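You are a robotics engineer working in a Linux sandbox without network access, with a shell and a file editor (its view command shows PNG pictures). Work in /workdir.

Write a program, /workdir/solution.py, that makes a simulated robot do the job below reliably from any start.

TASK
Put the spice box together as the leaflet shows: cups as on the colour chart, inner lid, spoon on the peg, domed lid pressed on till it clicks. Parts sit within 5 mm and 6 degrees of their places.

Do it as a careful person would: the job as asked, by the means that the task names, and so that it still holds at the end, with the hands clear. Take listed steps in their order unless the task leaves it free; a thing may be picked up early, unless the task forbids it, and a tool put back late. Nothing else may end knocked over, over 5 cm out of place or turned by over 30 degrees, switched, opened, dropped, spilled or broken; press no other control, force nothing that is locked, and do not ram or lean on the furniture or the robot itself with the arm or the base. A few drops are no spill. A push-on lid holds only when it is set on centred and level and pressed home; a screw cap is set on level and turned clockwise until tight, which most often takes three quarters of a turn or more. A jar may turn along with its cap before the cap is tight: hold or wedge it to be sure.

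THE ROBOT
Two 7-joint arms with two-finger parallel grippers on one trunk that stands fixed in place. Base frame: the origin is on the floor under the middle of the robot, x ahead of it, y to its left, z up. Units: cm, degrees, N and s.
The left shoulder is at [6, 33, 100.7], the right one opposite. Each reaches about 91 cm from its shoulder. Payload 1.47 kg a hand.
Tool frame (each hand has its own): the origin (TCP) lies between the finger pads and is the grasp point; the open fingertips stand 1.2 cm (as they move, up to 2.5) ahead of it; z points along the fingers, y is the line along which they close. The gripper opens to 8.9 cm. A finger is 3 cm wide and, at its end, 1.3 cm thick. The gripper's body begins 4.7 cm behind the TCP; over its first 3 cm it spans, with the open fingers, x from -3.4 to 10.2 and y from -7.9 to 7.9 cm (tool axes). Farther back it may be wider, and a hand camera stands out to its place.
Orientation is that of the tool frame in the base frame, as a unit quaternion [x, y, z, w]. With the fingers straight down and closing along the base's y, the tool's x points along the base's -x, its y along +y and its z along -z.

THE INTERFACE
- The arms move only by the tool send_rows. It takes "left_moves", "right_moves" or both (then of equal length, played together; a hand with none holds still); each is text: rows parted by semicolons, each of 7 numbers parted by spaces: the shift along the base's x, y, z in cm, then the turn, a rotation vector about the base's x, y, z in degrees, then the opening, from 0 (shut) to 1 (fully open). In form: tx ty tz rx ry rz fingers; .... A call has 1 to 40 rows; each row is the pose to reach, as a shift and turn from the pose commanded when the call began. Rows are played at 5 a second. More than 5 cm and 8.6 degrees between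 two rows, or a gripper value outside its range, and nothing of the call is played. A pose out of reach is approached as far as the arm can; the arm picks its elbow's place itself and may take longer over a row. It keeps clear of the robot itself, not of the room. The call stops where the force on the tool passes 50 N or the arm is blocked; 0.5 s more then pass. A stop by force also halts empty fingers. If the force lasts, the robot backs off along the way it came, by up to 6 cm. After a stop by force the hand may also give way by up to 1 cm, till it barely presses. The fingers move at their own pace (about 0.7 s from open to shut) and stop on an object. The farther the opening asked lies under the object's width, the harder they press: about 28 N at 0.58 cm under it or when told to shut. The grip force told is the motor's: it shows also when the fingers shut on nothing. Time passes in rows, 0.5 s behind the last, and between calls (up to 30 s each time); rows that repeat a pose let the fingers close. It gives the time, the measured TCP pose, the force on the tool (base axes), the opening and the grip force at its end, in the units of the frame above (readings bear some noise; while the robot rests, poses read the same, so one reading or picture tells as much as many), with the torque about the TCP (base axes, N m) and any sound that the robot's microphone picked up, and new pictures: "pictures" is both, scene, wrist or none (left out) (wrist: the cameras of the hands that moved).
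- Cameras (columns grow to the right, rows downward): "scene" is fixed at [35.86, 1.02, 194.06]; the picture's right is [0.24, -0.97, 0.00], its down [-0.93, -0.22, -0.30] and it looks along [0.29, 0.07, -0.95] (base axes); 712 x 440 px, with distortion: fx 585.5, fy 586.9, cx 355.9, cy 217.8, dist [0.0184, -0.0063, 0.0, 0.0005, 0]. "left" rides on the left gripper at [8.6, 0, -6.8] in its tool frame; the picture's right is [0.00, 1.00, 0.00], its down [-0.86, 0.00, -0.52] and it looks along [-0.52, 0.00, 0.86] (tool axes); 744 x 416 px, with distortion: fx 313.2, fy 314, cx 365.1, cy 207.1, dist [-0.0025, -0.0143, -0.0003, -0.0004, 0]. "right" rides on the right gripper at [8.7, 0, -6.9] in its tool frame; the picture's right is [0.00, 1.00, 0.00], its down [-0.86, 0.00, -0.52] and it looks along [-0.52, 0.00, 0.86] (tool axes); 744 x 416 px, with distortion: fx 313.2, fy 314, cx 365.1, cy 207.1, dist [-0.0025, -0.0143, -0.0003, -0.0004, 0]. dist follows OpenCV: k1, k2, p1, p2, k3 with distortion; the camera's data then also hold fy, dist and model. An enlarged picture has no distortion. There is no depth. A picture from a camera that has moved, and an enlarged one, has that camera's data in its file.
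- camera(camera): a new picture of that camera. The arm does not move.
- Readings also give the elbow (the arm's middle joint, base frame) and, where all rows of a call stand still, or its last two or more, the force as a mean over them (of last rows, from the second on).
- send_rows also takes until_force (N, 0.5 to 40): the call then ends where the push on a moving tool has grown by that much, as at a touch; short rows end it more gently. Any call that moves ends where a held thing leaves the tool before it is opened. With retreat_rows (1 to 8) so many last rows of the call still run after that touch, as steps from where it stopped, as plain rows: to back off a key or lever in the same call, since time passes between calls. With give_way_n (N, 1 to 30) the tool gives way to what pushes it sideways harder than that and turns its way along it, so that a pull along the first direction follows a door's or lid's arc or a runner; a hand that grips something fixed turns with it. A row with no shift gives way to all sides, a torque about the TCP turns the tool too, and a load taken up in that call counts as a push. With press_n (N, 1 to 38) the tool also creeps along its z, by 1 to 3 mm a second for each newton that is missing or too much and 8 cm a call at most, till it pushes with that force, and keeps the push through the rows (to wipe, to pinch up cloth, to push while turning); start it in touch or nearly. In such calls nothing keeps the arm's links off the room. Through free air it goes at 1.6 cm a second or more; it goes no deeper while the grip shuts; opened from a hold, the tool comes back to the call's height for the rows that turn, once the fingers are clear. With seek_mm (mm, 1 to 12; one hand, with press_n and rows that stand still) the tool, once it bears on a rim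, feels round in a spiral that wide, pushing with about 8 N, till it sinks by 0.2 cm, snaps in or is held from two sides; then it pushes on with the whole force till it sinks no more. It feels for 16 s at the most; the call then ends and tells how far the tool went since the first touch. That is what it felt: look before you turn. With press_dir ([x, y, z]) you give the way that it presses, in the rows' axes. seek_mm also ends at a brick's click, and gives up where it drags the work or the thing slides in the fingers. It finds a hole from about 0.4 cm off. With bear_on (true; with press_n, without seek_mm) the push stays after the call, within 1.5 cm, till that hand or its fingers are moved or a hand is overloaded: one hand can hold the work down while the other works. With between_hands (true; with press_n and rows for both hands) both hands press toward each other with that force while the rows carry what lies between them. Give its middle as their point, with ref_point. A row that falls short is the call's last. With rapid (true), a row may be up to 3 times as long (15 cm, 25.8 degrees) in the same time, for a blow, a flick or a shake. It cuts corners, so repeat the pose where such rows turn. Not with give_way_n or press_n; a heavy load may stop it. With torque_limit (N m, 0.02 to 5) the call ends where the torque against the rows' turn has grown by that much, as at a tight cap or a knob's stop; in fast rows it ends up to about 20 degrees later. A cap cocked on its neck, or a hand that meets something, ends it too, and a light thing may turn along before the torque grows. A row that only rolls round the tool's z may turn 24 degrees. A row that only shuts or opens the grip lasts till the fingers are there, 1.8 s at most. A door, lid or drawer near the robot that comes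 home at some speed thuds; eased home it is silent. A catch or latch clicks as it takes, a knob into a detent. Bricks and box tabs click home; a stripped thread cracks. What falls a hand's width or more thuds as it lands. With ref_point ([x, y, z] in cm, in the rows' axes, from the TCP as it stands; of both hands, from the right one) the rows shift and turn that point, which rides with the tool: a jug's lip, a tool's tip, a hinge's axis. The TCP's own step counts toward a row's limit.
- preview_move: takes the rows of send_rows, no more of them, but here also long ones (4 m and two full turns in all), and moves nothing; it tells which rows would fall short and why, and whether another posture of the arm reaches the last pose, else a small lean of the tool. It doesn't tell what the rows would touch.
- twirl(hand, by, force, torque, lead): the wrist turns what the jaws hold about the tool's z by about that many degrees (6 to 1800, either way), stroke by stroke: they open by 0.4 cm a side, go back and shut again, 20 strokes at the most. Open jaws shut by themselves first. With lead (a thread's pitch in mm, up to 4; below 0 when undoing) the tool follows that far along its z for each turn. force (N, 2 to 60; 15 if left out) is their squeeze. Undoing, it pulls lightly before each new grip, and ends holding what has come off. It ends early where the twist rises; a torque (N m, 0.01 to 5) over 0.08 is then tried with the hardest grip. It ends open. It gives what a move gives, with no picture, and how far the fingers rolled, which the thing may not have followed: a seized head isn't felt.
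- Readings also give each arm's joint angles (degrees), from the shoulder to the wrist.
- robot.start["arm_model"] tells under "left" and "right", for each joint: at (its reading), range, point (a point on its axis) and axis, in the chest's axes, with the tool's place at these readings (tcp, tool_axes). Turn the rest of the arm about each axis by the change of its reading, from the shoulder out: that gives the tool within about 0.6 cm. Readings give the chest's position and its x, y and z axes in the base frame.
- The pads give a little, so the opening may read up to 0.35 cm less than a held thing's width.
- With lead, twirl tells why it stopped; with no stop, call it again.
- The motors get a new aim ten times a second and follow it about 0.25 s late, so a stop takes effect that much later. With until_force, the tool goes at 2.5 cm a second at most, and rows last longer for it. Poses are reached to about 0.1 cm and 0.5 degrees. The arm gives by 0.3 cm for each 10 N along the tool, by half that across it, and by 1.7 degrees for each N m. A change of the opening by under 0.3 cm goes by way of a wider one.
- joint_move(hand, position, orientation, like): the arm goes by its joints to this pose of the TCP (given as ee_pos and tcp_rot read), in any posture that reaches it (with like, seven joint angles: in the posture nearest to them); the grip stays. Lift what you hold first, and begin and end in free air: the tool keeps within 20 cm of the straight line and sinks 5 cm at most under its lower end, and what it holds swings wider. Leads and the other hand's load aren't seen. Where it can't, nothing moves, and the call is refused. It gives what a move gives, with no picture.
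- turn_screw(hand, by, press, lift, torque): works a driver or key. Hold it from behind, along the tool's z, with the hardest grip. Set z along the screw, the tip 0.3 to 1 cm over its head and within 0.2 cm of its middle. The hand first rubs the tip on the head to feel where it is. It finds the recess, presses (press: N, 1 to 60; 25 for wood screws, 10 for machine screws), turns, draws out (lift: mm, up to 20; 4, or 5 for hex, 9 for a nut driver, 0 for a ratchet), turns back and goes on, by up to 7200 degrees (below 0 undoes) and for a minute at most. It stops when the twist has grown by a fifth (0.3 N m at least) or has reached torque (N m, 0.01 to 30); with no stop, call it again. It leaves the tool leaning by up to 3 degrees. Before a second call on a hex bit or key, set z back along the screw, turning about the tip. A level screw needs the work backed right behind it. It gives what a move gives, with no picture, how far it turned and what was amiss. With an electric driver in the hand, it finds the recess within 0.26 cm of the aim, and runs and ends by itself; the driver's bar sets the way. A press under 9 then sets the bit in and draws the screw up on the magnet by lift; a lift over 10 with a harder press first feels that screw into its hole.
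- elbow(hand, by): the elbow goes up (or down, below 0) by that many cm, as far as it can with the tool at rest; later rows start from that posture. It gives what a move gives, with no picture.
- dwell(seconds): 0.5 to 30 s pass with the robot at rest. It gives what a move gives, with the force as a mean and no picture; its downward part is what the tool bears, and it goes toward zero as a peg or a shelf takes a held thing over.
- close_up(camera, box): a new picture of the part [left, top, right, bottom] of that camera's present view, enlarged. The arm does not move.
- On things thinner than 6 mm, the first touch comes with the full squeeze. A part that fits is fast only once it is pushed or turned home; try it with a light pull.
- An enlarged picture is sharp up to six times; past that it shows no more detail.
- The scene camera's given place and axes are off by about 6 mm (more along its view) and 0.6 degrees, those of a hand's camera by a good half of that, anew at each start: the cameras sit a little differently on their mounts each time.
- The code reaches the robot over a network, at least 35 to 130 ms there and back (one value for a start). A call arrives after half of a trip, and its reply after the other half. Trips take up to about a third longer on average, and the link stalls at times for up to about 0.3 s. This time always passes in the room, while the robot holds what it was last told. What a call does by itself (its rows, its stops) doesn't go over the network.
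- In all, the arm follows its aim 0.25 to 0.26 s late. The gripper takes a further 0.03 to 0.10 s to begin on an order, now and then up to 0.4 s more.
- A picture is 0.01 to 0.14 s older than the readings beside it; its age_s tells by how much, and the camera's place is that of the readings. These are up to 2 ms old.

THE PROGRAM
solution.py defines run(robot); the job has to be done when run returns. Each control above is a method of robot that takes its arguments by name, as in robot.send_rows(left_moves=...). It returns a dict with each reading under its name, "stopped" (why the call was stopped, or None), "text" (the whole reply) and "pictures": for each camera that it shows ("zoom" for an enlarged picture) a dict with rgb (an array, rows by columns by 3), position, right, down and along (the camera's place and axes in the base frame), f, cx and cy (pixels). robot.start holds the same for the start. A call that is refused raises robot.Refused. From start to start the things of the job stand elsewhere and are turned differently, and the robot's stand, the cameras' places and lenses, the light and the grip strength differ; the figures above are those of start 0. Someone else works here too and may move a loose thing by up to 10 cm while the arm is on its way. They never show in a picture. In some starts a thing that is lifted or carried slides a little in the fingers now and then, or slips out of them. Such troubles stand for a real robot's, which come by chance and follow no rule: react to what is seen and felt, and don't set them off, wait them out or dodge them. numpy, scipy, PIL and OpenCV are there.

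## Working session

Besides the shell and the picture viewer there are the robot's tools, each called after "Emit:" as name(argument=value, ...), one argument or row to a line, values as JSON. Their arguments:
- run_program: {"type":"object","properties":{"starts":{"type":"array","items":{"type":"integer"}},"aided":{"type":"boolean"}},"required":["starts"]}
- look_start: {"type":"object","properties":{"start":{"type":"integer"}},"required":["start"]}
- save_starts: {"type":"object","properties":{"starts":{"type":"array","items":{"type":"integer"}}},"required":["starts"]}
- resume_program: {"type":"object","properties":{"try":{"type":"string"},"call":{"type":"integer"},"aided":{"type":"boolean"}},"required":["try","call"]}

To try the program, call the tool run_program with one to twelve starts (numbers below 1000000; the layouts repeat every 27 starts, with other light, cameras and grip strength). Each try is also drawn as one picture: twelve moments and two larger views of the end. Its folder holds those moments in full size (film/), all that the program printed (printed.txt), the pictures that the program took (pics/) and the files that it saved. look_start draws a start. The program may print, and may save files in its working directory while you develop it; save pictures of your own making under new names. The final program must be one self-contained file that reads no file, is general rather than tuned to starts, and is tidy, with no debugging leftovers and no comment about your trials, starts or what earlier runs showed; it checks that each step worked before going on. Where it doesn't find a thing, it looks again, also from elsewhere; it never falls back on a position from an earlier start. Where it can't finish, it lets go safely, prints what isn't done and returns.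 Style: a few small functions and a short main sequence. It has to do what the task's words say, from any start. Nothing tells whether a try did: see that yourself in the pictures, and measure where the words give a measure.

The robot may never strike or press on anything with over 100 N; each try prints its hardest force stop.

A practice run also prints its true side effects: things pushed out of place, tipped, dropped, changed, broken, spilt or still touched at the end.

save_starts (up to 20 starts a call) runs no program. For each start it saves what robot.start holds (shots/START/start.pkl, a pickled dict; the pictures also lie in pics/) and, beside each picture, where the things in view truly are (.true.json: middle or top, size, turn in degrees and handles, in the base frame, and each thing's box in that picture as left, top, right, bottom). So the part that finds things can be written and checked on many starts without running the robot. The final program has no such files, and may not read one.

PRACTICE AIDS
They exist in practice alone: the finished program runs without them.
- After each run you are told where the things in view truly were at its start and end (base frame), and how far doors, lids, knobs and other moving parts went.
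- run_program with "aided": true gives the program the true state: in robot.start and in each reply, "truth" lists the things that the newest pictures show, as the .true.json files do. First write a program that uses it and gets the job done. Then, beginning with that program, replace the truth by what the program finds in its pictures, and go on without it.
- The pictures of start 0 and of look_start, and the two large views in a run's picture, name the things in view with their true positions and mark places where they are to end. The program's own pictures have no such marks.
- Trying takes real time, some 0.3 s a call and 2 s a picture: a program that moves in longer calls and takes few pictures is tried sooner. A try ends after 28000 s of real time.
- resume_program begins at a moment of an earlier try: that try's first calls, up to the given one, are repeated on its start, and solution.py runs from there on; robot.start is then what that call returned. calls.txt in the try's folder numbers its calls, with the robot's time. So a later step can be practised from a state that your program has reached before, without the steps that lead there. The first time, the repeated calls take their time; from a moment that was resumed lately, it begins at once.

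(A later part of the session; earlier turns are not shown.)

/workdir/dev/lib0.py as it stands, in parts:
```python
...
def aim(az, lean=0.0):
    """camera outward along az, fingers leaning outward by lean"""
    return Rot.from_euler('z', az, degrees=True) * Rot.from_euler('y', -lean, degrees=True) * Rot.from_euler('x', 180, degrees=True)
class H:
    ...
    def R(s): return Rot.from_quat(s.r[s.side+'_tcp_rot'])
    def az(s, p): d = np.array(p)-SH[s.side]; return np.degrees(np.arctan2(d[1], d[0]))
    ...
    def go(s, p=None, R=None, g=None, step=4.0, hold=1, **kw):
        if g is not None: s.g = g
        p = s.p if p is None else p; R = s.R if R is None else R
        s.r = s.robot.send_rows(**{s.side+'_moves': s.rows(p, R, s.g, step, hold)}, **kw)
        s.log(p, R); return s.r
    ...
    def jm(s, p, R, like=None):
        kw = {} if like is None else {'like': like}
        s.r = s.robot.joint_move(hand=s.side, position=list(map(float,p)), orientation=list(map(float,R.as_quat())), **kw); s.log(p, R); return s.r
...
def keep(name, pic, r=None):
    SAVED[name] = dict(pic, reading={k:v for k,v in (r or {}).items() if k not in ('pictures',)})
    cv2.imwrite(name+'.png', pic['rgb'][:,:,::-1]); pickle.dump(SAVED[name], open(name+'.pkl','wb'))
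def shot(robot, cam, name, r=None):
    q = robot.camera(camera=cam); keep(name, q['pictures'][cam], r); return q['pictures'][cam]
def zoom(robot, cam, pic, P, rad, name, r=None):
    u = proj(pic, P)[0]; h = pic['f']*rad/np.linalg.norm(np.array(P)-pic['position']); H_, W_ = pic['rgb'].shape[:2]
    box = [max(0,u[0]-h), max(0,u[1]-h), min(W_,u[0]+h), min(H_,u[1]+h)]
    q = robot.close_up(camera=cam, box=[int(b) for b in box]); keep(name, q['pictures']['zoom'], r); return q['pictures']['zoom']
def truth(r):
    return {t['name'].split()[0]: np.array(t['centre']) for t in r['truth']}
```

```bash
cd /workdir; cat > dev/mont.py <<'EOF'
import sys, cv2, numpy as np
# usage: mont.py out cols cellw cellh files...
out, cols, W, Hh = sys.argv[1], *map(int, sys.argv[2:5]); fs = sys.argv[5:]
cells=[]
for f in fs:
    im=cv2.imread(f); s=min(W/im.shape[1],Hh/im.shape[0]); im=cv2.resize(im,None,fx=s,fy=s,interpolation=cv2.INTER_AREA)
    o=np.zeros((Hh,W,3),np.uint8); o[:min(Hh,im.shape[0]),:min(W,im.shape[1])]=im[:Hh,:W]
    lab='/'.join(f.split('/')[-2:])[-34:-4]
    cv2.putText(o,lab,(3,12),0,0.4,(0,255,255),1); cells.append(o)
while len(cells)%cols: cells.append(np.zeros((Hh,W,3),np.uint8))
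cv2.imwrite(out,np.vstack([np.hstack(cells[i:i+cols]) for i in range(0,len(cells),cols)]))
EOF
cd runs/004_start24; head -40 printed.txt | cut -c1-260; python3 ../../dev/mont.py ../../pics/a.png 3 450 440 gy100.png gy57.png gy16.png gy0.png gx0.png gx0w.png; python3 ../../dev/mont.py ../../pics/b.png 2 744 416 l0.png r0.png top_round.png top_spice.png top_black.png top_domed.png; python3 ../../dev/mont.py ../../pics/c.png 3 480 480 z_*.png
```

```text
t3.5 left to [52 25 96] err [-0.04 -0.02 -0.06] 0.03 w 8.9 ff 0.1 F [-0.7, -0.5, -0.2] q [11.5, -12.4, -1.5, 138.4, -0.6, 34.0, 0.3]  
time: 3.5
left_ee_pos: [51.96, 24.98, 95.94]
left_tcp_rot: [0.981, -0.086, 0.173, 0.015]
left_contact_force: [-0.7, -0.5, -0.2]
left_wrist_torque: [0.03, -0.01, -0.03]
left_gripper_width: 8.9
left_finger_force: 0.1
left_joint angles: [11.5, -12.4, -1.5, 138.4, -0.6, 34.0, 0.3]
left_elbow: [4.86, 33.17, 130.49]
right_ee_pos: [49.84, -11.06, 102.51]
right_tcp_rot: [0.001, 1.0, 0.0, 0.0]
right_contact_force: [0.1, -0.2, 0.4]
right_wrist_torque: [0.0, -0.01, -0.04]
right_gripper_width: 8.87
right_finger_force: 0.0
right_joint angles: [15.4, 2.3, 11.4, 104.7, -0.5, 73.0, -153.0]
right_elbow: [11.81, -30.62, 129.84]
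chest position: [-0.01, -0.01, 100.71]
chest axes: [[1.0, 0.0, 0.0], [0.0, 1.0, 0.0], [0.0, 0.0, 1.0]]
t7.2 right to [ 52 -25  96] err [ 0.02 -0.02  0.01] 0.29 w 8.87 ff 0.0 F [-0.3, 0.2, -0.7] q [9.4, -12.3, 0.4, 138.2, 0.2, 34.3, -0.5]  
0 left hand would fall short: row 1 (row 1: the arm is stretched; short by 21.8 cm and 8.0 degrees; no clear posture reaches the last pose from here) ['stopped', 'text', 'left hand would fall short', 'truth', 'pictures']
15 left hand would fall short: row 1 (row 1: the arm is stretched; short by 17.6 cm and 1.0 degrees; no clear posture reaches the last pose from here) ['stopped', 'text', 'left hand would fall short', 'truth', 'pictures']
30 left hand would fall short: row 1 (row 1: the arm is stretched; short by 13.4 cm and 3.0 degrees; no clear posture reaches the last pose from here) ['stopped', 'text', 'left hand would fall short', 'truth', 'pictures']
45 left hand would fall short: row 1 (row 1: the arm is stretched; short by 9.9 cm and 4.0 degrees; no clear posture reaches the last pose from here) ['stopped', 'text', 'left hand would fall short', 'truth', 'pictures']
60 left hand would fall short: row 1 (row 1: the arm is stretched; short by 7.9 cm and 6.0 degrees; no clear posture reaches the last pose from here) ['stopped', 'text', 'left hand would fall short', 'truth', 'pictures']
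t10.8 right to [ 55 -30  90] err [-0.01  0.04  0.  ] 0.51 w 8.87 ff 0.1 F [0.1, -0.4, 0.5] q [3.4, 7.9, 0.2, 119.0, -0.2, 52.6, 48.9]  
t12.4 right to [ 55 -30  90] err [ 0.02 -0.07  0.07] 0.31 w 5.19 ff 0.2 F [0.3, 0.1, -0.1] q [3.3, 8.4, 0.2, 118.1, -0.1, 53.7, 48.7]  
t14.1 right to [ 55 -30  90] err [-0.02  0.   -0.02] 0.37 w 1.4 ff 0.0 F [0.4, -0.5, 0.2] q [3.3, 8.4, 0.2, 118.3, -0.1, 53.5, 48.3]  
t15.8 right to [ 55 -30  90] err [-0.03 -0.02 -0.02] 0.39 w 0.01 ff 22.8 F [-0.1, 0.2, 0.2] q [3.2, 8.1, 0.2, 118.7, 0.3, 53.0, 48.4]  
t19.7 right to [ 55 -30  90] err [ 0.01  0.11 -0.13] 0.26 w 0.01 ff 22.3 F [0.2, 0.3, 0.5] q [-2.3, 8.3, 6.1, 118.7, -0.9, 52.9, -40.7]  
t22.1 right to [ 55.01 -29.89  89.87] err [0. 0. 0.] 0.00 w 8.86 ff 0.1 F [-0.3, -0.3, 0.0] q [-2.3, 8.3, 6.1, 118.7, -0.9, 52.9, -40.7]  
t24.2 right to [ 55.83 -27.25  88.6 ] err [ 0.03 -0.03  0.01] 0.49 w 8.86 ff 0.1 F [-0.3, -0.5, 0.6] q [-0.6, 0.4, 6.7, 145.8, -3.9, 2.8, 3.6]  
t26.3 right to [57.54 -9.9  82.5 ] err [-0.   -0.24 -0.09] 0.28 w 8.86 ff 0.1 F [0.2, -0.5, 0.4] q [18.0, 19.5, 3.1, 132.9, -16.8, -3.0, 13.4]  
t28.3 right to [ 75.12 -15.36  85.1 ] err [ 0.09  0.13 -0.12] 0.39 w 8.86 ff 0.1 F [-0.1, 0.6, 0.3] q [7.6, 38.5, 7.2, 95.8, -11.6, 15.0, 8.0]  
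t30.6 right to [63.25  5.04 88.6 ] err [0.01 0.12 0.26] 0.20 w 8.86 ff 0.0 F [0.7, 0.9, -1.4] q [22.5, 30.4, 11.8, 102.4, -15.6, 17.2, 10.9]  
t33.5 right to [ 52 -25  96] err [-0.06 -0.1   0.18] 0.29 w 8.86 ff 0.0 F [-0.1, 0.4, 0.9] q [4.3, -12.8, 5.4, 138.4, 1.9, 34.3, -1.6]  
t35.1 left to [49.95 16.38 83.7 ] err [-0.1   0.02 -0.03] 0.15 w 8.9 ff 0.1 F [-0.7, -0.2, 0.1] q [16.7, 4.1, 5.2, 153.2, 5.3, -8.3, -4.3]  
t36.8 left to [54.01 29.39 83.7 ] err [0.16 0.08 0.22] 0.29 w 8.9 ff 0.0 F [0.1, 0.0, 0.8] q [5.1, 5.7, 0.4, 150.5, 5.9, -7.4, -4.9]  
t39.0 left to [73.03 24.02 83.7 ] err [-0.15  0.03  0.08] 0.28 w 8.9 ff 0.0 F [-0.3, -0.6, 0.2] q [10.3, 33.0, -2.5, 107.1, 4.6, 9.1, -3.4]  
```

View /workdir/pics/a.png

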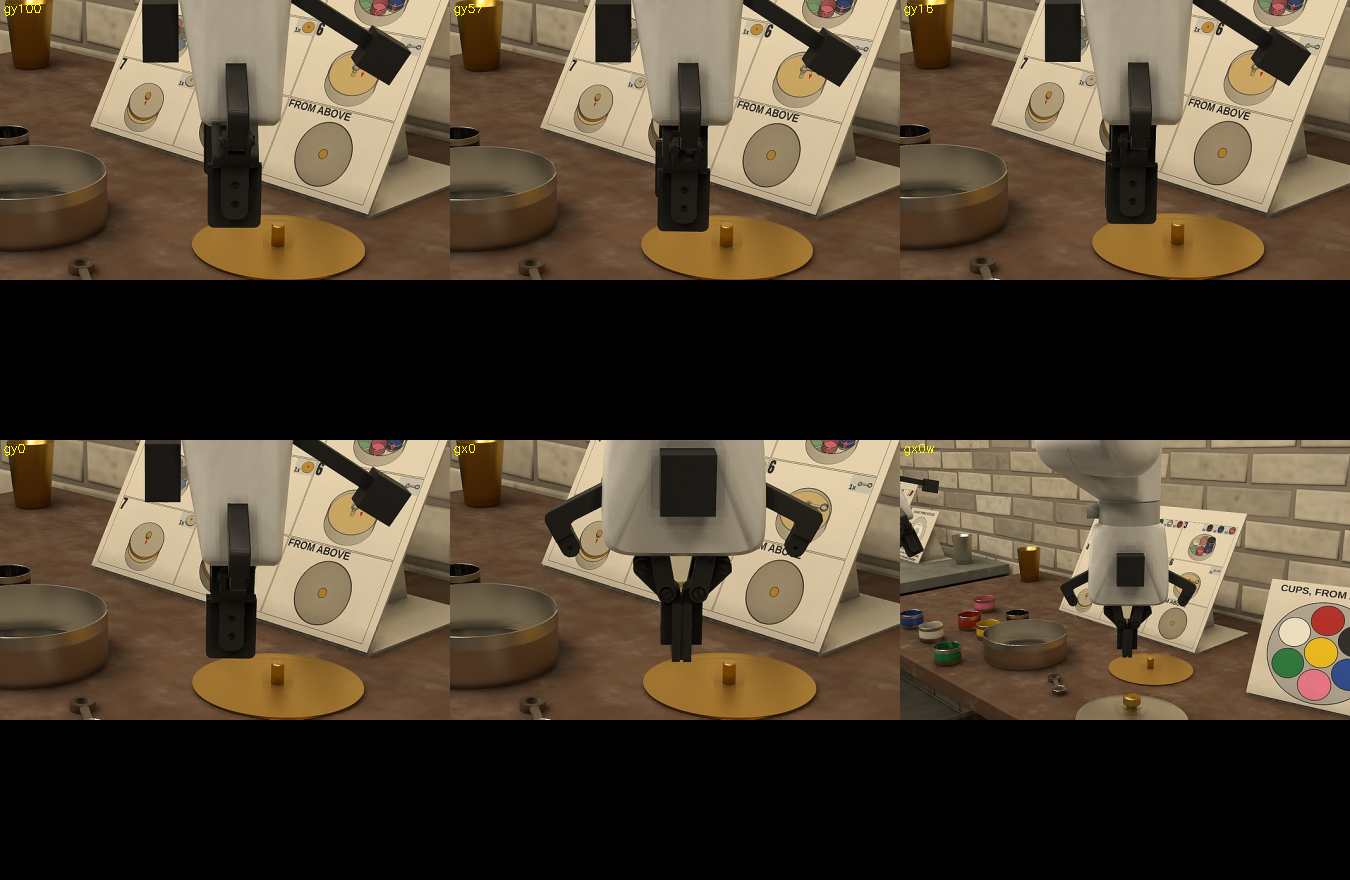

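View /workdir/pics/b.png

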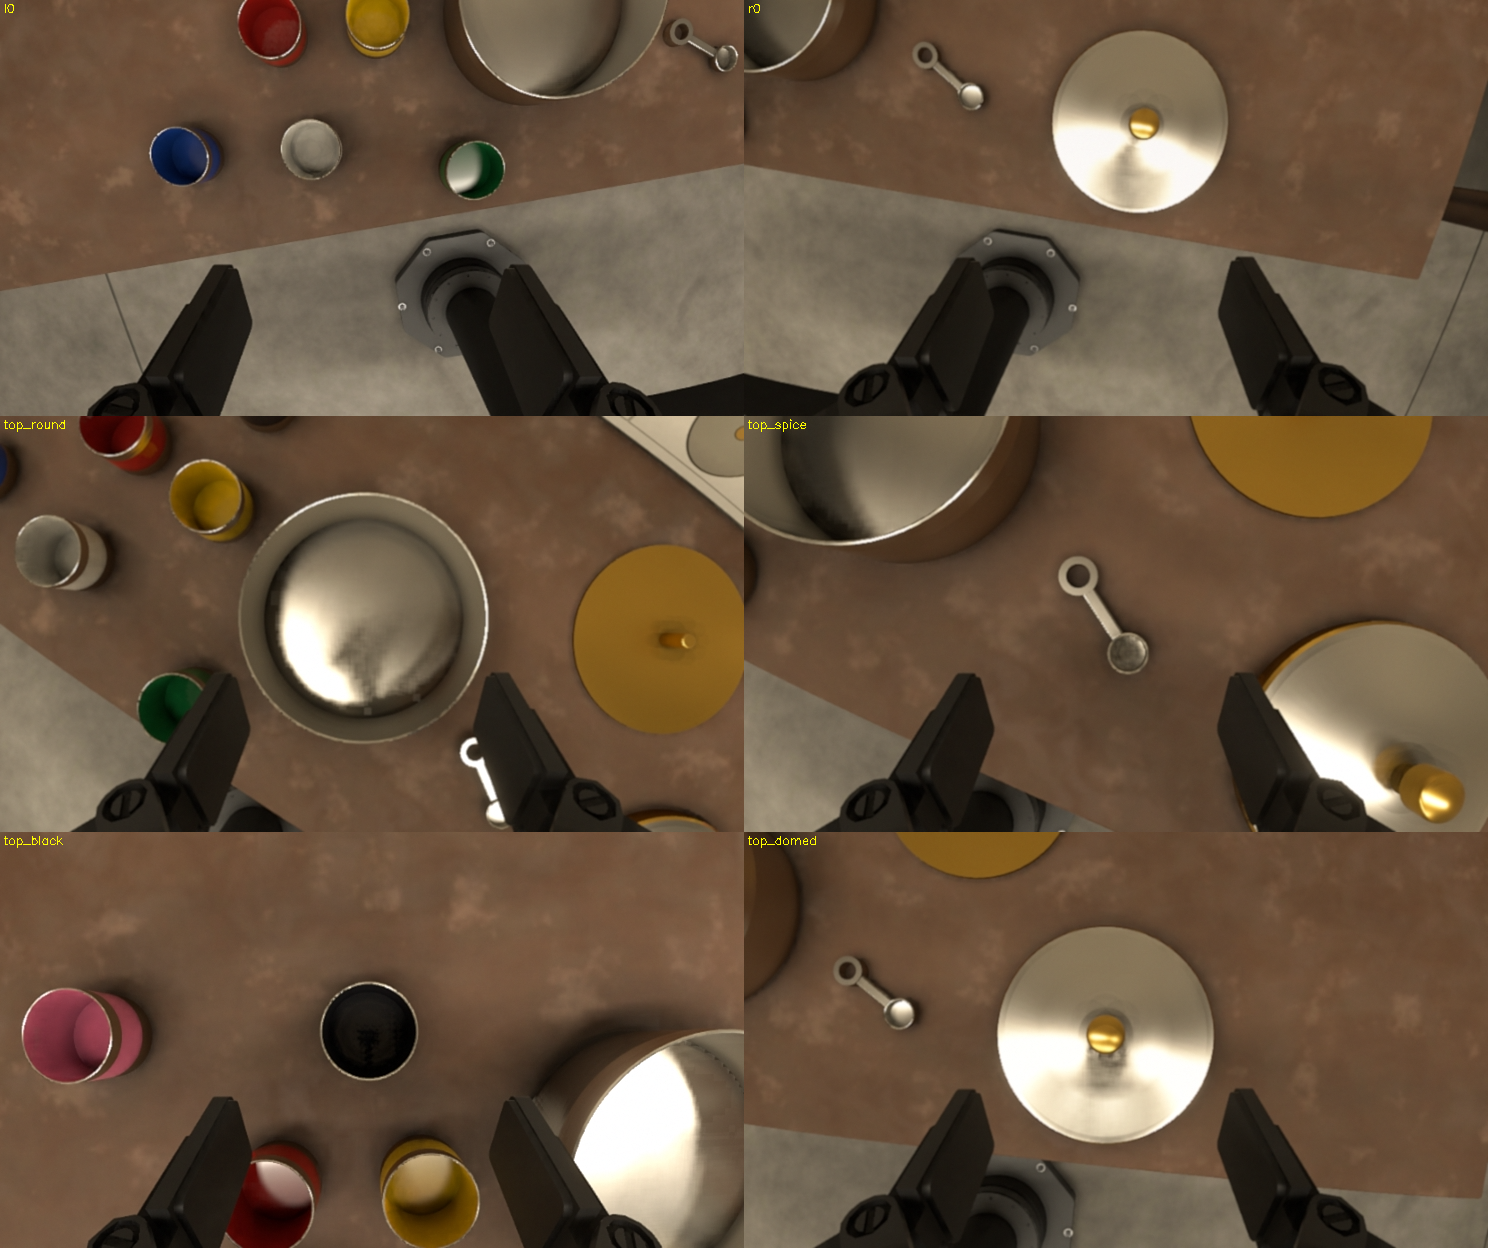

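View /workdir/pics/c.png

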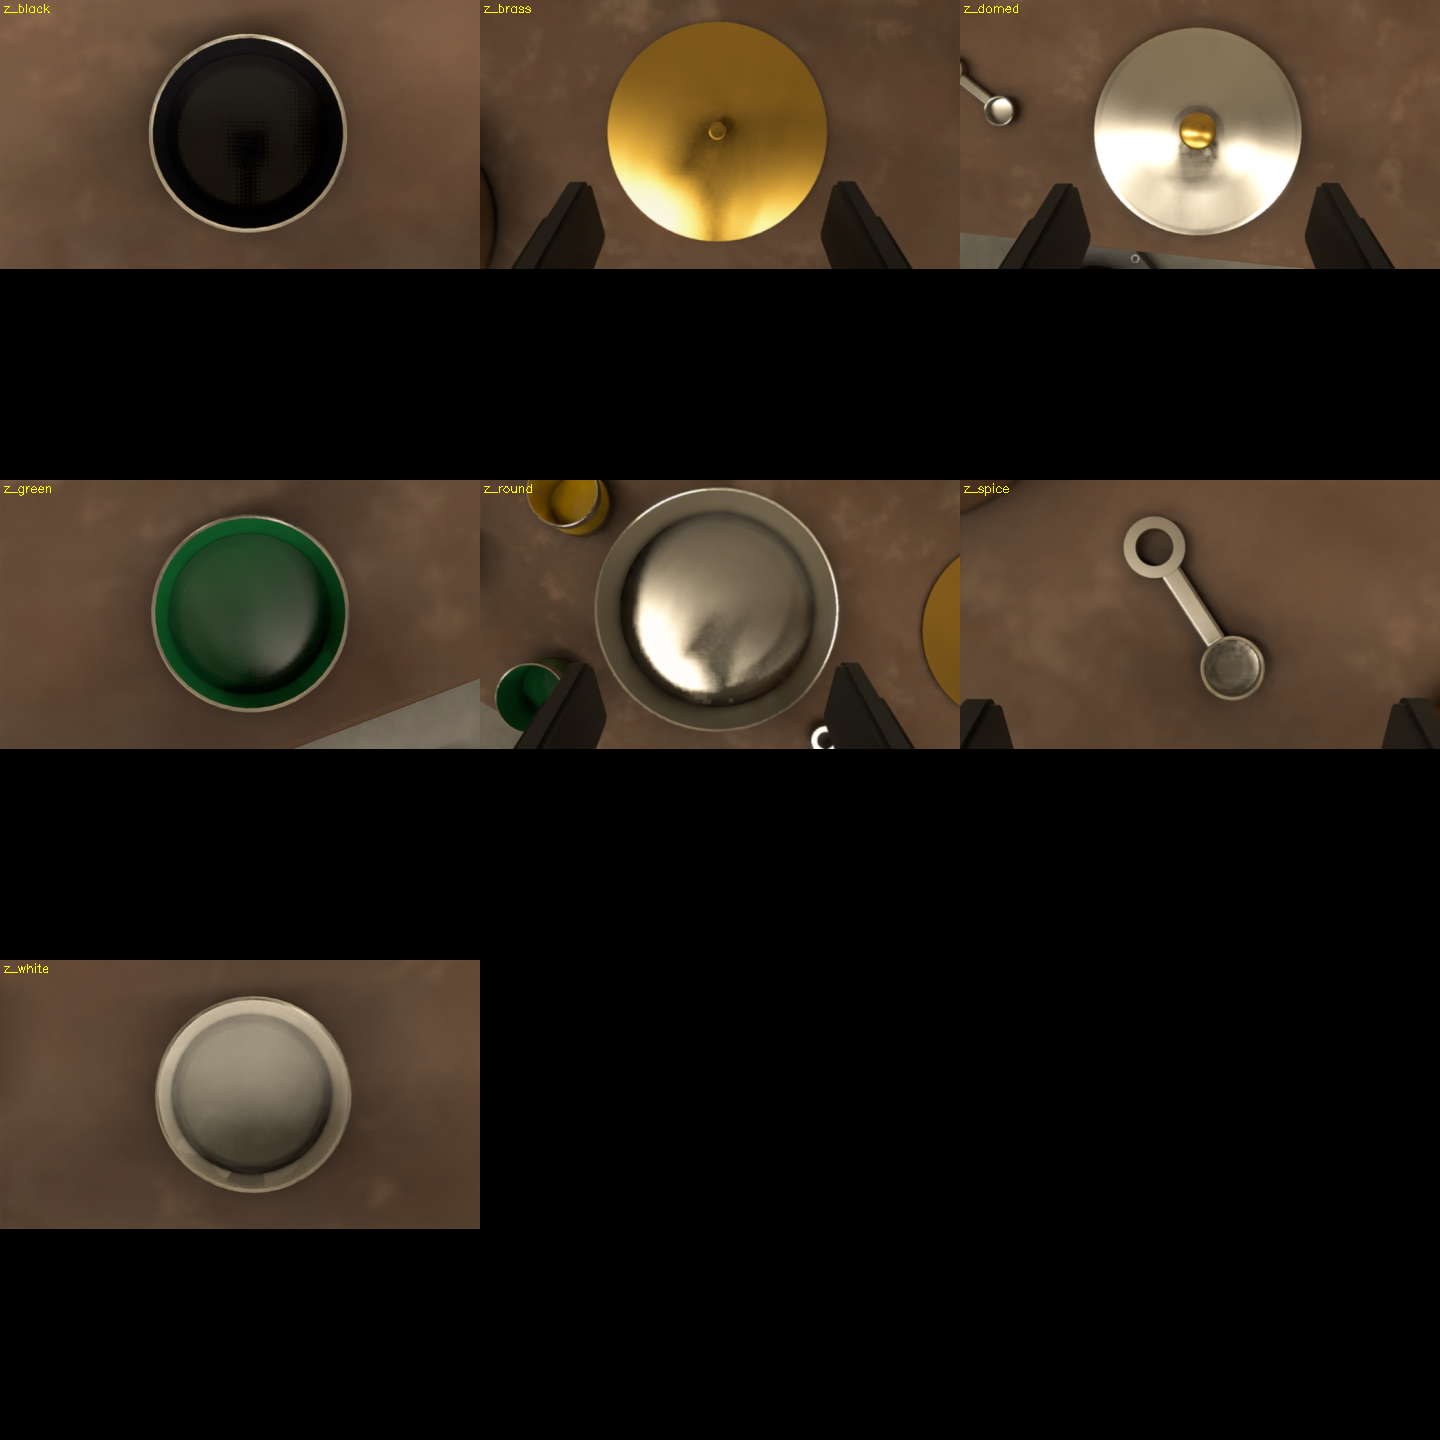

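```bash
cd /workdir; cat > dev/e2.py <<'EOF'
def tt(r, k):
    for t in r.get('truth', []):
        if t['name'].split()[0]==k: print('     truth', k, t['centre'], 'tilt', t['tilt'], t['foot_top_z'], 'yaw', t['yaw'])
def run(robot):
    T = truth(robot.start); L, R = H(robot,'left'), H(robot,'right')
    sc = robot.start['pictures']['scene']
    r = L.jm([52,25,96], aim(-10,20), like=[10,0,0,90,0,60,0])
    r = R.jm([45,-40,100], aim(0,20), like=[10,0,0,90,0,60,0]); L.r = r
    for g in (0, 0.25, 0.6):
        L.go([55,47,82], aim(0,0), g=g, hold=4)
        L.go([55,47,77.5])
        L.go([55,47,75], step=0.15, until_force=3)
        L.go([55,47,82])
    L.go([55,47,82], aim(0,30), g=0, hold=4); L.go([55,47,78]); L.go([55,47,75], step=0.15, until_force=3); L.go([55,47,84])
    for k, lean, depth in (('white',0,2.0), ('blue',0,0.8), ('red',15,1.8), ('green',30,2.0)):
        P = T[k]; Rr = aim(0,lean); z = Rr.apply([0,0,1])
        tip = np.array([P[0],P[1],77.4-depth+1.5*np.sin(np.radians(lean))]) + [0.3*lean/30,0,0]
        p = tip-2.5*z
        L.go(p+[0,0,5], Rr, g=0, hold=3); L.go(p, step=1)
        for g in (0.12,0.2,0.27,0.34):
            L.go(g=g, hold=3)
        r = L.go(p+[0,0,4], step=1, pictures='both'); tt(r,k); keep('in_'+k, r['pictures']['left'], r); zoom(robot,'scene',sc,P+[0,0,5],7,'s_'+k)
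        L.go(p+[0,0,0.1], step=1); L.go(g=0, hold=3); r = L.go(p+[0,0,7], pictures='both'); tt(r,k)
EOF
cat dev/lib0.py dev/e2.py > solution.py
```

```text
(no output)
```

Emit:
run_program(
  starts=[24],
  aided=true,
)

```text
start 24: the program ran to its end; ended at 102 s after 62 calls; force stops 0; side effects: none; picture: runs/005_start24/film.png
truly, at the start (base frame, cm): round spice box middle [66.5, 7.2, 76.6], turned -89.0 degrees; yellow spice cup middle [67.5, 21.5, 75.7], turned -115.0 degrees; red spice cup middle [68.3, 30.3, 75.7], turned -100.0 degrees; white spice cup middle [57.9, 29.1, 75.7], turned -79.0 degrees; green spice cup middle [53.6, 15.0, 75.7], turned -83.0 degrees; pink spice cup middle [78.8, 39.8, 75.7], turned -58.0 degrees; blue spice cup middle [59.3, 40.6, 75.7], turned -117.0 degrees; black spice cup middle [76.9, 23.5, 75.7], turned -63.0 degrees; brass inner lid middle [78.9, -14.4, 75.1], turned -97.0 degrees; spice spoon middle [61.1, -8.3, 74.5], turned -123.0 degrees; domed lid middle [59.7, -26.8, 76.6], turned -91.0 degrees
truly, at the end (base frame, cm): round spice box middle [66.5, 7.2, 76.6], turned -89.0 degrees; yellow spice cup middle [67.5, 21.5, 75.7], turned -115.0 degrees; red spice cup middle [68.0, 30.3, 75.7], turned -97.0 degrees; white spice cup middle [57.9, 29.3, 75.7], turned -77.0 degrees; green spice cup middle [53.2, 15.1, 75.7], turned -89.0 degrees; pink spice cup middle [78.8, 39.8, 75.7], turned -58.0 degrees; blue spice cup middle [59.2, 40.6, 75.7], turned -114.0 degrees; black spice cup middle [76.9, 23.5, 75.7], turned -63.0 degrees; brass inner lid middle [78.9, -14.4, 75.1], turned -97.0 degrees; spice spoon middle [61.1, -8.3, 74.5], turned -123.0 degrees; domed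 lid middle [59.7, -26.8, 76.6], turned -91.0 degrees
 -0.03] 0.16 w 2.34 ff 0.0 F [0.4, 0.6, 2.3] q [6.6, 34.3, -4.4, 106.4, 3.9, 24.3, 0.0]  
t78.8 left to [68.21 30.57 78.51] err [ 0.    0.01 -0.02] 0.11 w 3.2 ff 0.0 F [0.1, 0.7, -0.2] q [6.6, 34.4, -4.4, 106.4, 3.9, 24.3, 0.0]  
t80.4 left to [67.8 30.3 82.4] err [-0.12  0.06  0.17] 0.11 w 3.2 ff 0.0 F [0.5, -0.3, -1.2] q [7.3, 28.9, -5.0, 107.5, 3.2, 28.7, 0.8]  
     truth red [67.9, 30.4, 79.8] tilt 2 [78.0, 81.6] yaw -97.0
t82.3 left to [67.8 30.3 78.5] err [ 0.11  0.02 -0.07] 0.11 w 3.25 ff 0.0 F [0.7, -0.3, 3.0] q [6.7, 33.9, -4.3, 107.3, 3.8, 23.7, 0.4]  
t84.2 left to [67.91 30.32 78.43] err [-0.09 -0.03 -0.25] 0.00 w 0.0 ff 22.5 F [0.3, -0.3, -0.5] q [6.7, 34.1, -4.2, 107.6, 3.9, 23.3, 0.3]  
t85.4 left to [67.8 30.3 85.4] err [0.16 0.08 0.11] 0.00 w 0.0 ff 23.2 F [0.8, -0.2, -0.5] q [7.1, 26.3, -5.0, 106.1, 2.9, 32.5, 0.9]  
     truth red [68.0, 30.3, 75.7] tilt 0 [74.0, 77.4] yaw -97.0
t87.8 left to [52.65 15.   83.32] err [-0.05 -0.11 -0.02] 0.16 w 0.0 ff 23.1 F [-0.1, 0.1, -0.4] q [62.9, 12.1, -44.6, 141.3, -44.9, 2.6, 65.5]  
t89.5 left to [52.65 15.   78.32] err [-0.11  0.12  0.03] 0.00 w 0.0 ff 23.2 F [1.3, -0.7, 0.0] q [64.5, 24.5, -47.4, 140.8, -44.4, -8.6, 69.9]  
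t91.1 left to [52.54 15.12 78.35] err [ 0.   -0.01  0.04] 0.11 w 0.97 ff 0.0 F [0.5, -0.2, 0.5] q [64.4, 24.4, -47.3, 140.8, -44.4, -8.5, 69.9]  
t92.6 left to [52.54 15.11 78.39] err [ 0.   -0.01  0.09] 0.00 w 1.72 ff 0.1 F [0.4, -0.5, 3.8] q [64.3, 24.2, -47.2, 140.8, -44.4, -8.3, 69.8]  
t94.2 left to [52.54 15.1  78.48] err [ 0.02 -0.02  0.02] 0.00 w 2.38 ff 0.1 F [0.3, 0.3, 2.8] q [64.2, 24.1, -47.0, 140.8, -44.4, -8.2, 69.8]  
t95.8 left to [52.56 15.08 78.5 ] err [-0.07  0.01  0.02] 0.36 w 3.18 ff 0.1 F [0.2, -0.6, 3.3] q [65.9, 24.6, -48.7, 141.0, -44.3, -8.7, 70.1]  
t97.3 left to [52.65 15.   82.32] err [-0.1  -0.01 -0.24] 0.16 w 3.11 ff 0.1 F [-0.2, 0.3, -0.9] q [65.5, 15.4, -47.6, 141.5, -45.1, -0.5, 67.0]  
     truth green [53.1, 15.0, 79.4] tilt 4 [77.5, 81.3] yaw -82.0
t99.0 left to [52.65 15.   78.42] err [0.16 0.07 0.12] 0.00 w 3.15 ff 0.1 F [0.7, 0.3, 0.8] q [64.9, 24.6, -47.6, 140.5, -43.6, -8.3, 69.3]  
t100.9 left to [52.81 15.07 78.54] err [-0.09  0.   -0.08] 0.43 w 0.0 ff 22.6 F [-0.3, 0.1, 0.5] q [64.1, 24.2, -46.7, 140.4, -43.7, -7.4, 69.0]  
t102.1 left to [52.65 15.   85.32] err [-0.09 -0.03  0.16] 0.00 w 0.0 ff 23.0 F [-0.6, 0.3, 0.0] q [63.6, 7.1, -44.4, 141.2, -44.1, 7.9, 63.0]  
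     truth green [53.2, 15.1, 75.7] tilt 0 [74.0, 77.4] yaw -89.0
```

```bash
cd /workdir/runs/005_start24; sed 's/ q \[[^]]*\]//' printed.txt | cut -c1-200 | head -64; python3 ../../dev/mont.py ../../pics/a.png 2 712 416 in_white.png s_white.png in_red.png s_red.png in_green.png s_green.png
```

```text
t3.5 left to [52 25 96] err [-0.05  0.04  0.  ] 0.33 w 8.9 ff 0.1 F [-0.7, -0.5, -0.2]  
t7.7 right to [ 45 -40 100] err [ 0.01 -0.04  0.  ] 0.27 w 8.87 ff 0.1 F [-0.4, -0.3, -0.4]  
t10.4 left to [55 47 82] err [ 0.   -0.13 -0.02] 0.43 w 0.01 ff 22.6 F [-0.9, 0.0, 0.5]  
t11.6 left to [55.  47.  77.5] err [ 0.07 -0.11  0.12] 0.00 w 0.01 ff 22.8 F [0.3, -0.6, 0.1]  
t14.1 left to [55 47 75] err [-0.05  0.18  1.44] 0.11 w 0.01 ff 22.7 F [-0.2, 0.1, -0.6] stopped in row 10 (left hand): the force on the tool changed by as much as was asked; the commanded pose now li
t15.3 left to [55 47 82] err [-0.15 -0.03 -0.1 ] 0.11 w 0.01 ff 22.8 F [-0.5, 0.7, -0.4]  
t16.8 left to [55 47 82] err [ 0.07 -0.01  0.02] 0.41 w 2.21 ff 0.1 F [0.8, -0.9, 0.2]  
t18.0 left to [55.  47.  77.5] err [-0.06 -0.09 -0.08] 0.38 w 2.21 ff 0.0 F [-1.0, -0.6, -0.5]  
t20.2 left to [55 47 75] err [0.19 0.08 1.52] 0.00 w 2.21 ff 0.0 F [0.1, -0.9, 0.0] stopped in row 8 (left hand): the force on the tool changed by as much as was asked; the commanded pose now lies on 
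t21.4 left to [55 47 82] err [-0.02 -0.14 -0.13] 0.00 w 2.21 ff 0.0 F [-0.8, 0.6, -0.2]  
t23.0 left to [55 47 82] err [ 0.01  0.05 -0.06] 0.26 w 5.27 ff 0.0 F [0.2, -0.4, 0.1]  
t24.1 left to [55.  47.  77.5] err [0.14 0.   0.13] 0.00 w 5.27 ff 0.1 F [-0.1, 0.1, -0.5]  
t27.1 left to [55 47 75] err [-0.07  0.04  1.24] 0.00 w 5.27 ff 0.1 F [0.2, -0.1, 0.8] stopped in row 12 (left hand): the force on the tool changed by as much as was asked; the commanded pose now lies
t28.2 left to [55 47 82] err [ 0.05  0.2  -0.13] 0.00 w 5.27 ff 0.0 F [0.9, -0.5, -0.1]  
t30.4 left to [55 47 82] err [-0.02 -0.12  0.22] 0.41 w 0.0 ff 21.1 F [0.6, -1.0, -0.5]  
t31.6 left to [55 47 78] err [-0.09  0.02  0.  ] 0.00 w 0.0 ff 21.3 F [0.3, -0.3, -0.8]  
t34.2 left to [55 47 75] err [ 0.07 -0.04  1.88] 0.00 w 0.0 ff 21.3 F [0.3, 0.1, 1.1] stopped in row 10 (left hand): the force on the tool changed by as much as was asked; the commanded pose now lies 
t35.4 left to [55 47 84] err [-0.07 -0.16 -0.09] 0.00 w 0.0 ff 21.1 F [-0.7, -0.7, -0.7]  
t37.5 left to [57.9 29.1 82.9] err [-0.26  0.02 -0.02] 0.20 w 0.0 ff 21.4 F [-0.3, -0.8, 0.0]  
t39.3 left to [57.9 29.1 77.9] err [ 0.11  0.05 -0.04] 0.00 w 0.0 ff 21.5 F [0.4, -0.4, 0.2]  
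t40.9 left to [58.01 29.15 77.86] err [0.   0.   0.01] 0.11 w 1.0 ff 0.0 F [-0.5, 0.0, -0.6]  
t42.4 left to [58.01 29.15 77.87] err [ 0.   -0.01  0.01] 0.00 w 1.69 ff 0.1 F [0.2, 0.0, -0.2]  
t44.0 left to [58.01 29.14 77.88] err [ 0.    0.   -0.01] 0.11 w 2.24 ff 0.1 F [0.7, 0.0, -1.3]  
t45.5 left to [58.01 29.14 77.87] err [ 0.    0.01 -0.02] 0.00 w 3.12 ff 0.1 F [0.2, 0.2, -0.9]  
t47.3 left to [57.9 29.1 81.9] err [ 0.18  0.07 -0.02] 0.11 w 3.15 ff 0.0 F [0.2, 0.5, -0.7]  
     truth white [58.1, 29.2, 79.8] tilt 0 [78.1, 81.5] yaw -77.0
t49.0 left to [57.9 29.1 78. ] err [-0.05  0.15  0.05] 0.11 w 3.15 ff 0.1 F [0.8, 0.4, -1.5]  
t51.1 left to [57.85 29.25 78.05] err [ 0.    0.01 -0.01] 0.11 w 0.01 ff 22.7 F [-0.4, -1.2, 0.1]  
t52.3 left to [57.9 29.1 84.9] err [ 0.14 -0.28 -0.23] 0.11 w 0.01 ff 23.1 F [0.6, -0.1, 0.4]  
     truth white [57.9, 29.3, 75.7] tilt 0 [74.0, 77.4] yaw -77.0
t54.1 left to [59.3 40.6 84.1] err [0.01 0.33 0.3 ] 0.51 w 0.01 ff 22.6 F [-0.4, 0.2, 0.3]  
t56.0 left to [59.3 40.6 79.1] err [-0.06 -0.13  0.01] 0.00 w 0.01 ff 23.0 F [0.2, -0.3, -1.4]  
t57.6 left to [59.24 40.47 79.11] err [0.   0.   0.01] 0.00 w 1.06 ff 0.1 F [-0.1, -0.3, 0.8]  
t59.1 left to [59.24 40.47 79.12] err [0.   0.   0.01] 0.00 w 1.72 ff 0.2 F [0.3, -0.7, 0.4]  
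t60.7 left to [59.24 40.47 79.13] err [ 0.    0.   -0.02] 0.00 w 2.45 ff 0.1 F [0.6, 0.2, -1.2]  
t62.2 left to [59.24 40.47 79.11] err [ 0.    0.   -0.01] 0.11 w 3.16 ff 0.1 F [-0.7, 0.1, -0.2]  
t64.0 left to [59.3 40.6 83.1] err [-0.07 -0.07 -0.  ] 0.11 w 3.16 ff 0.0 F [0.3, 0.9, -0.7]  
     truth blue [59.2, 40.5, 79.8] tilt 0 [78.1, 81.5] yaw -114.0
t65.7 left to [59.3 40.6 79.2] err [-0.07 -0.01 -0.05] 0.11 w 3.16 ff 0.1 F [-1.5, -0.2, -1.6]  
t67.4 left to [59.23 40.59 79.15] err [0.   0.   0.01] 0.00 w 0.0 ff 22.3 F [0.4, 0.9, -0.1]  
t68.6 left to [59.3 40.6 86.1] err [-0.14 -0.15 -0.15] 0.11 w 0.0 ff 23.3 F [-0.7, 0.0, -0.1]  
     truth blue [59.2, 40.6, 75.7] tilt 0 [74.0, 77.4] yaw -114.0
t70.6 left to [67.8 30.3 83.4] err [-0.1  -0.15  0.07] 0.29 w 0.0 ff 22.7 F [-0.3, 0.1, -0.8]  
t72.5 left to [67.8 30.3 78.4] err [0.4  0.24 0.1 ] 0.00 w 0.0 ff 23.0 F [0.7, 0.4, 0.6]  
t74.1 left to [68.2  30.54 78.5 ] err [-0.01  0.02  0.  ] 0.00 w 0.98 ff 0.1 F [0.9, -0.3, 0.7]  
t75.7 left to [68.19 30.56 78.5 ] err [0.01 0.02 0.04] 0.16 w 1.74 ff 0.1 F [0.6, 1.0, 1.2]  
t77.2 left to [68.2  30.58 78.54] err [ 0.01 -0.01 -0.03] 0.16 w 2.34 ff 0.0 F [0.4, 0.6, 2.3]  
t78.8 left to [68.21 30.57 78.51] err [ 0.    0.01 -0.02] 0.11 w 3.2 ff 0.0 F [0.1, 0.7, -0.2]  
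t80.4 left to [67.8 30.3 82.4] err [-0.12  0.06  0.17] 0.11 w 3.2 ff 0.0 F [0.5, -0.3, -1.2]  
     truth red [67.9, 30.4, 79.8] tilt 2 [78.0, 81.6] yaw -97.0
t82.3 left to [67.8 30.3 78.5] err [ 0.11  0.02 -0.07] 0.11 w 3.25 ff 0.0 F [0.7, -0.3, 3.0]  
t84.2 left to [67.91 30.32 78.43] err [-0.09 -0.03 -0.25] 0.00 w 0.0 ff 22.5 F [0.3, -0.3, -0.5]  
t85.4 left to [67.8 30.3 85.4] err [0.16 0.08 0.11] 0.00 w 0.0 ff 23.2 F [0.8, -0.2, -0.5]  
     truth red [68.0, 30.3, 75.7] tilt 0 [74.0, 77.4] yaw -97.0
t87.8 left to [52.65 15.   83.32] err [-0.05 -0.11 -0.02] 0.16 w 0.0 ff 23.1 F [-0.1, 0.1, -0.4]  
t89.5 left to [52.65 15.   78.32] err [-0.11  0.12  0.03] 0.00 w 0.0 ff 23.2 F [1.3, -0.7, 0.0]  
t91.1 left to [52.54 15.12 78.35] err [ 0.   -0.01  0.04] 0.11 w 0.97 ff 0.0 F [0.5, -0.2, 0.5]  
t92.6 left to [52.54 15.11 78.39] err [ 0.   -0.01  0.09] 0.00 w 1.72 ff 0.1 F [0.4, -0.5, 3.8]  
t94.2 left to [52.54 15.1  78.48] err [ 0.02 -0.02  0.02] 0.00 w 2.38 ff 0.1 F [0.3, 0.3, 2.8]  
t95.8 left to [52.56 15.08 78.5 ] err [-0.07  0.01  0.02] 0.36 w 3.18 ff 0.1 F [0.2, -0.6, 3.3]  
t97.3 left to [52.65 15.   82.32] err [-0.1  -0.01 -0.24] 0.16 w 3.11 ff 0.1 F [-0.2, 0.3, -0.9]  
     truth green [53.1, 15.0, 79.4] tilt 4 [77.5, 81.3] yaw -82.0
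t99.0 left to [52.65 15.   78.42] err [0.16 0.07 0.12] 0.00 w 3.15 ff 0.1 F [0.7, 0.3, 0.8]  
t100.9 left to [52.81 15.07 78.54] err [-0.09  0.   -0.08] 0.43 w 0.0 ff 22.6 F [-0.3, 0.1, 0.5]  
```

View /workdir/pics/a.png

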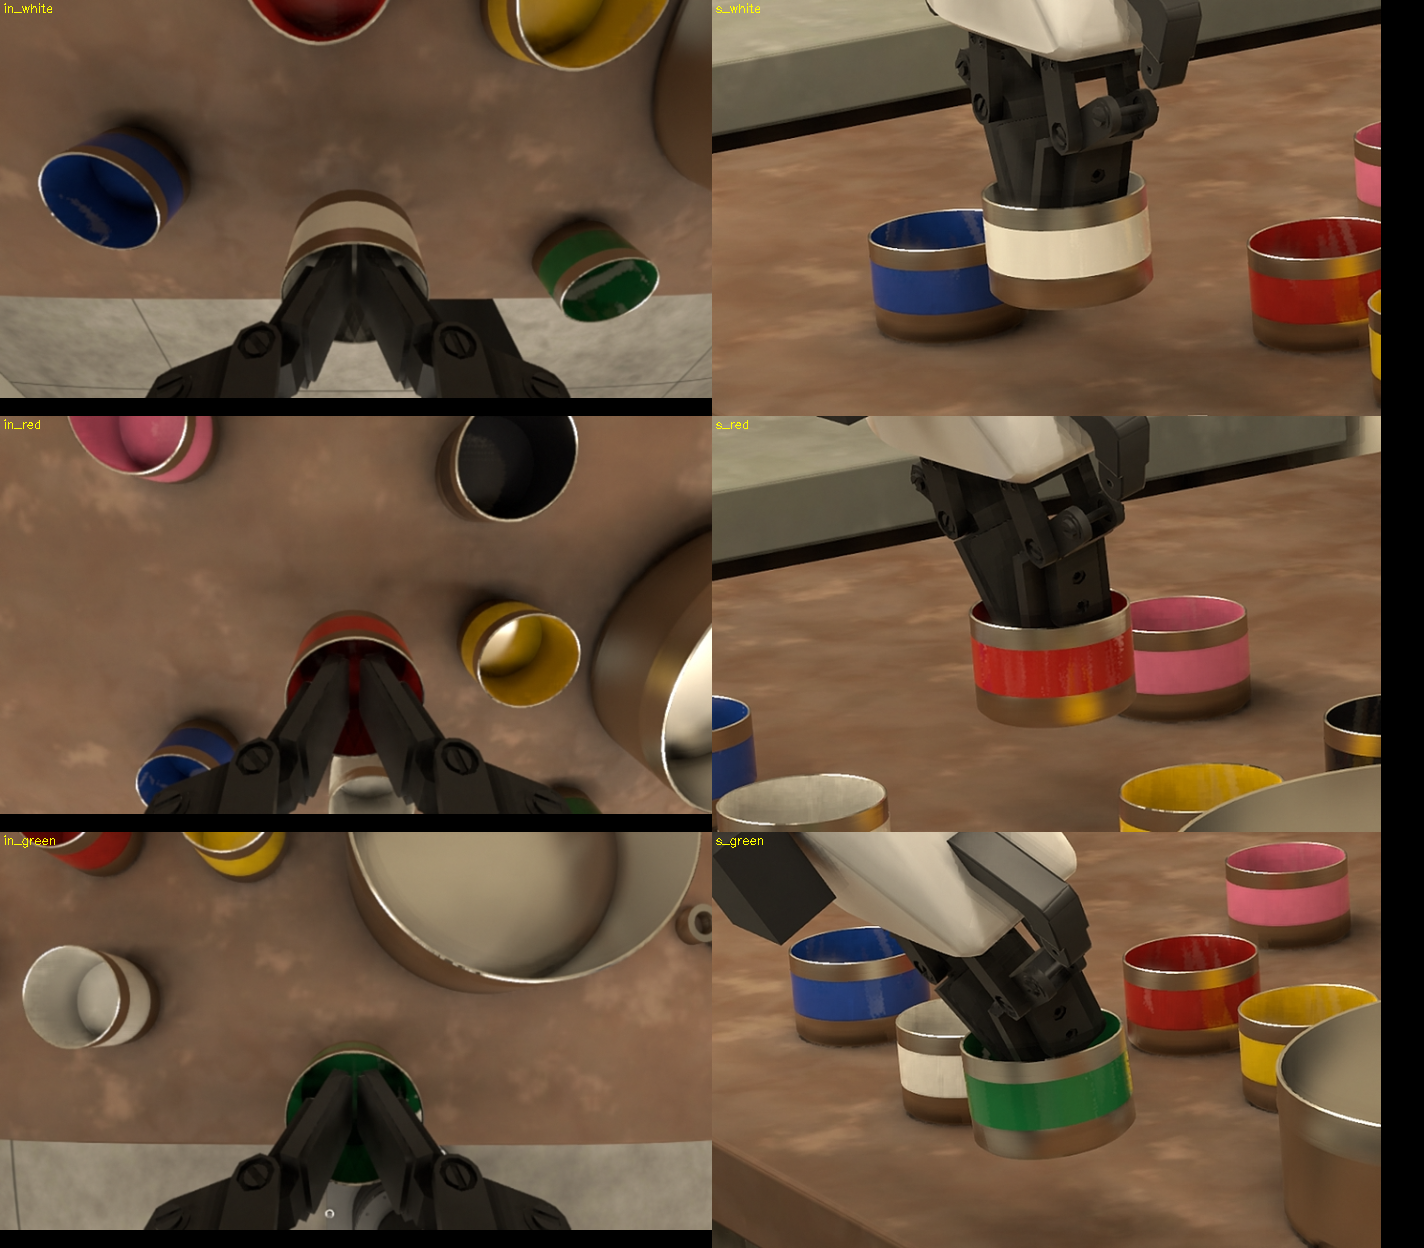

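```bash
cd /workdir; cat > dev/e3.py <<'EOF'
def run(robot):
    T = truth(robot.start); L, R = H(robot,'left'), H(robot,'right')
    r = L.jm([52,25,96], aim(-10,20), like=[10,0,0,90,0,60,0])
    r = R.jm([45,-40,100], aim(0,20), like=[10,0,0,90,0,60,0]); L.r = r
    L.go([70,8,88], aim(-20,10))
    p0 = L.p; c = np.zeros(3); R0 = L.R
    def rel(d, n=1, hold=0, **kw):
        nonlocal c
        d = np.array(d,float); before = L.p
        rows = '; '.join('%.3f %.3f %.3f 0 0 0 1' % tuple(d*t) for t in list(np.arange(1,n+1)/n)+[1]*hold)
        L.r = robot.send_rows(left_moves=rows, **kw); c = c+d
        print('t%.1f'%L.r['time'], d, n, hold, list(kw), 'step err', np.round(L.p-before-d,2), 'abs err', np.round(L.p-p0-c,2), np.round((L.R*R0.inv()).as_rotvec(degrees=True),2))
    for i in range(3): rel([0,0,-4],2); rel([0,0,4],2)
    for i in range(2): rel([0,0,-4],8,2); rel([0,0,4],8,2)
    for i in range(4): rel([0,0,-1])
    for i in range(4): rel([0,0,0.5])
    for i in range(4): rel([0,0,-0.25])
    for i in range(3): rel([0.1,0,0]); rel([0,0.1,0])
    for i in range(3): rel([-0.05,0,0]); rel([0,-0.05,0])
    rel([0.02,0,0]); rel([0,0.02,0]); rel([0,0,0],1,4)
    for i in range(2): rel([0,0,2],8,until_force=3); rel([0,0,-2],8,until_force=3)
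    for i in range(2): rel([5,0,0],2); rel([-5,0,0],2)
    # calibration views
    B = T['round']+[0,0,2.6]
    for h, away in ((L,[45,35,100]), (R,[45,-40,100])):
        h.r = L.r if h is L else R.r
        a0 = h.az(B)
        for i,(daz,lean,dist) in enumerate(((0,31,24),(0,10,22),(0,50,22),(65,31,22),(-65,31,22),(0,31,34),(40,10,26),(-40,10,26))):
            Rr = aim(a0+daz, lean); look = Rr.apply([-0.52,0,0.854]); cam = B-dist*look
            h.go(cam-Rr.apply([8.6,0,-6.8]), Rr); p = shot(robot,h.side,'cal_%s%d'%(h.side,i),h.r); zoom(robot,h.side,p,B,9.5,'calz_%s%d'%(h.side,i),h.r)
        h.go(away, aim(0,20)); R.r = h.r
EOF
cat dev/lib0.py dev/e3.py > solution.py
```

```text
(no output)
```

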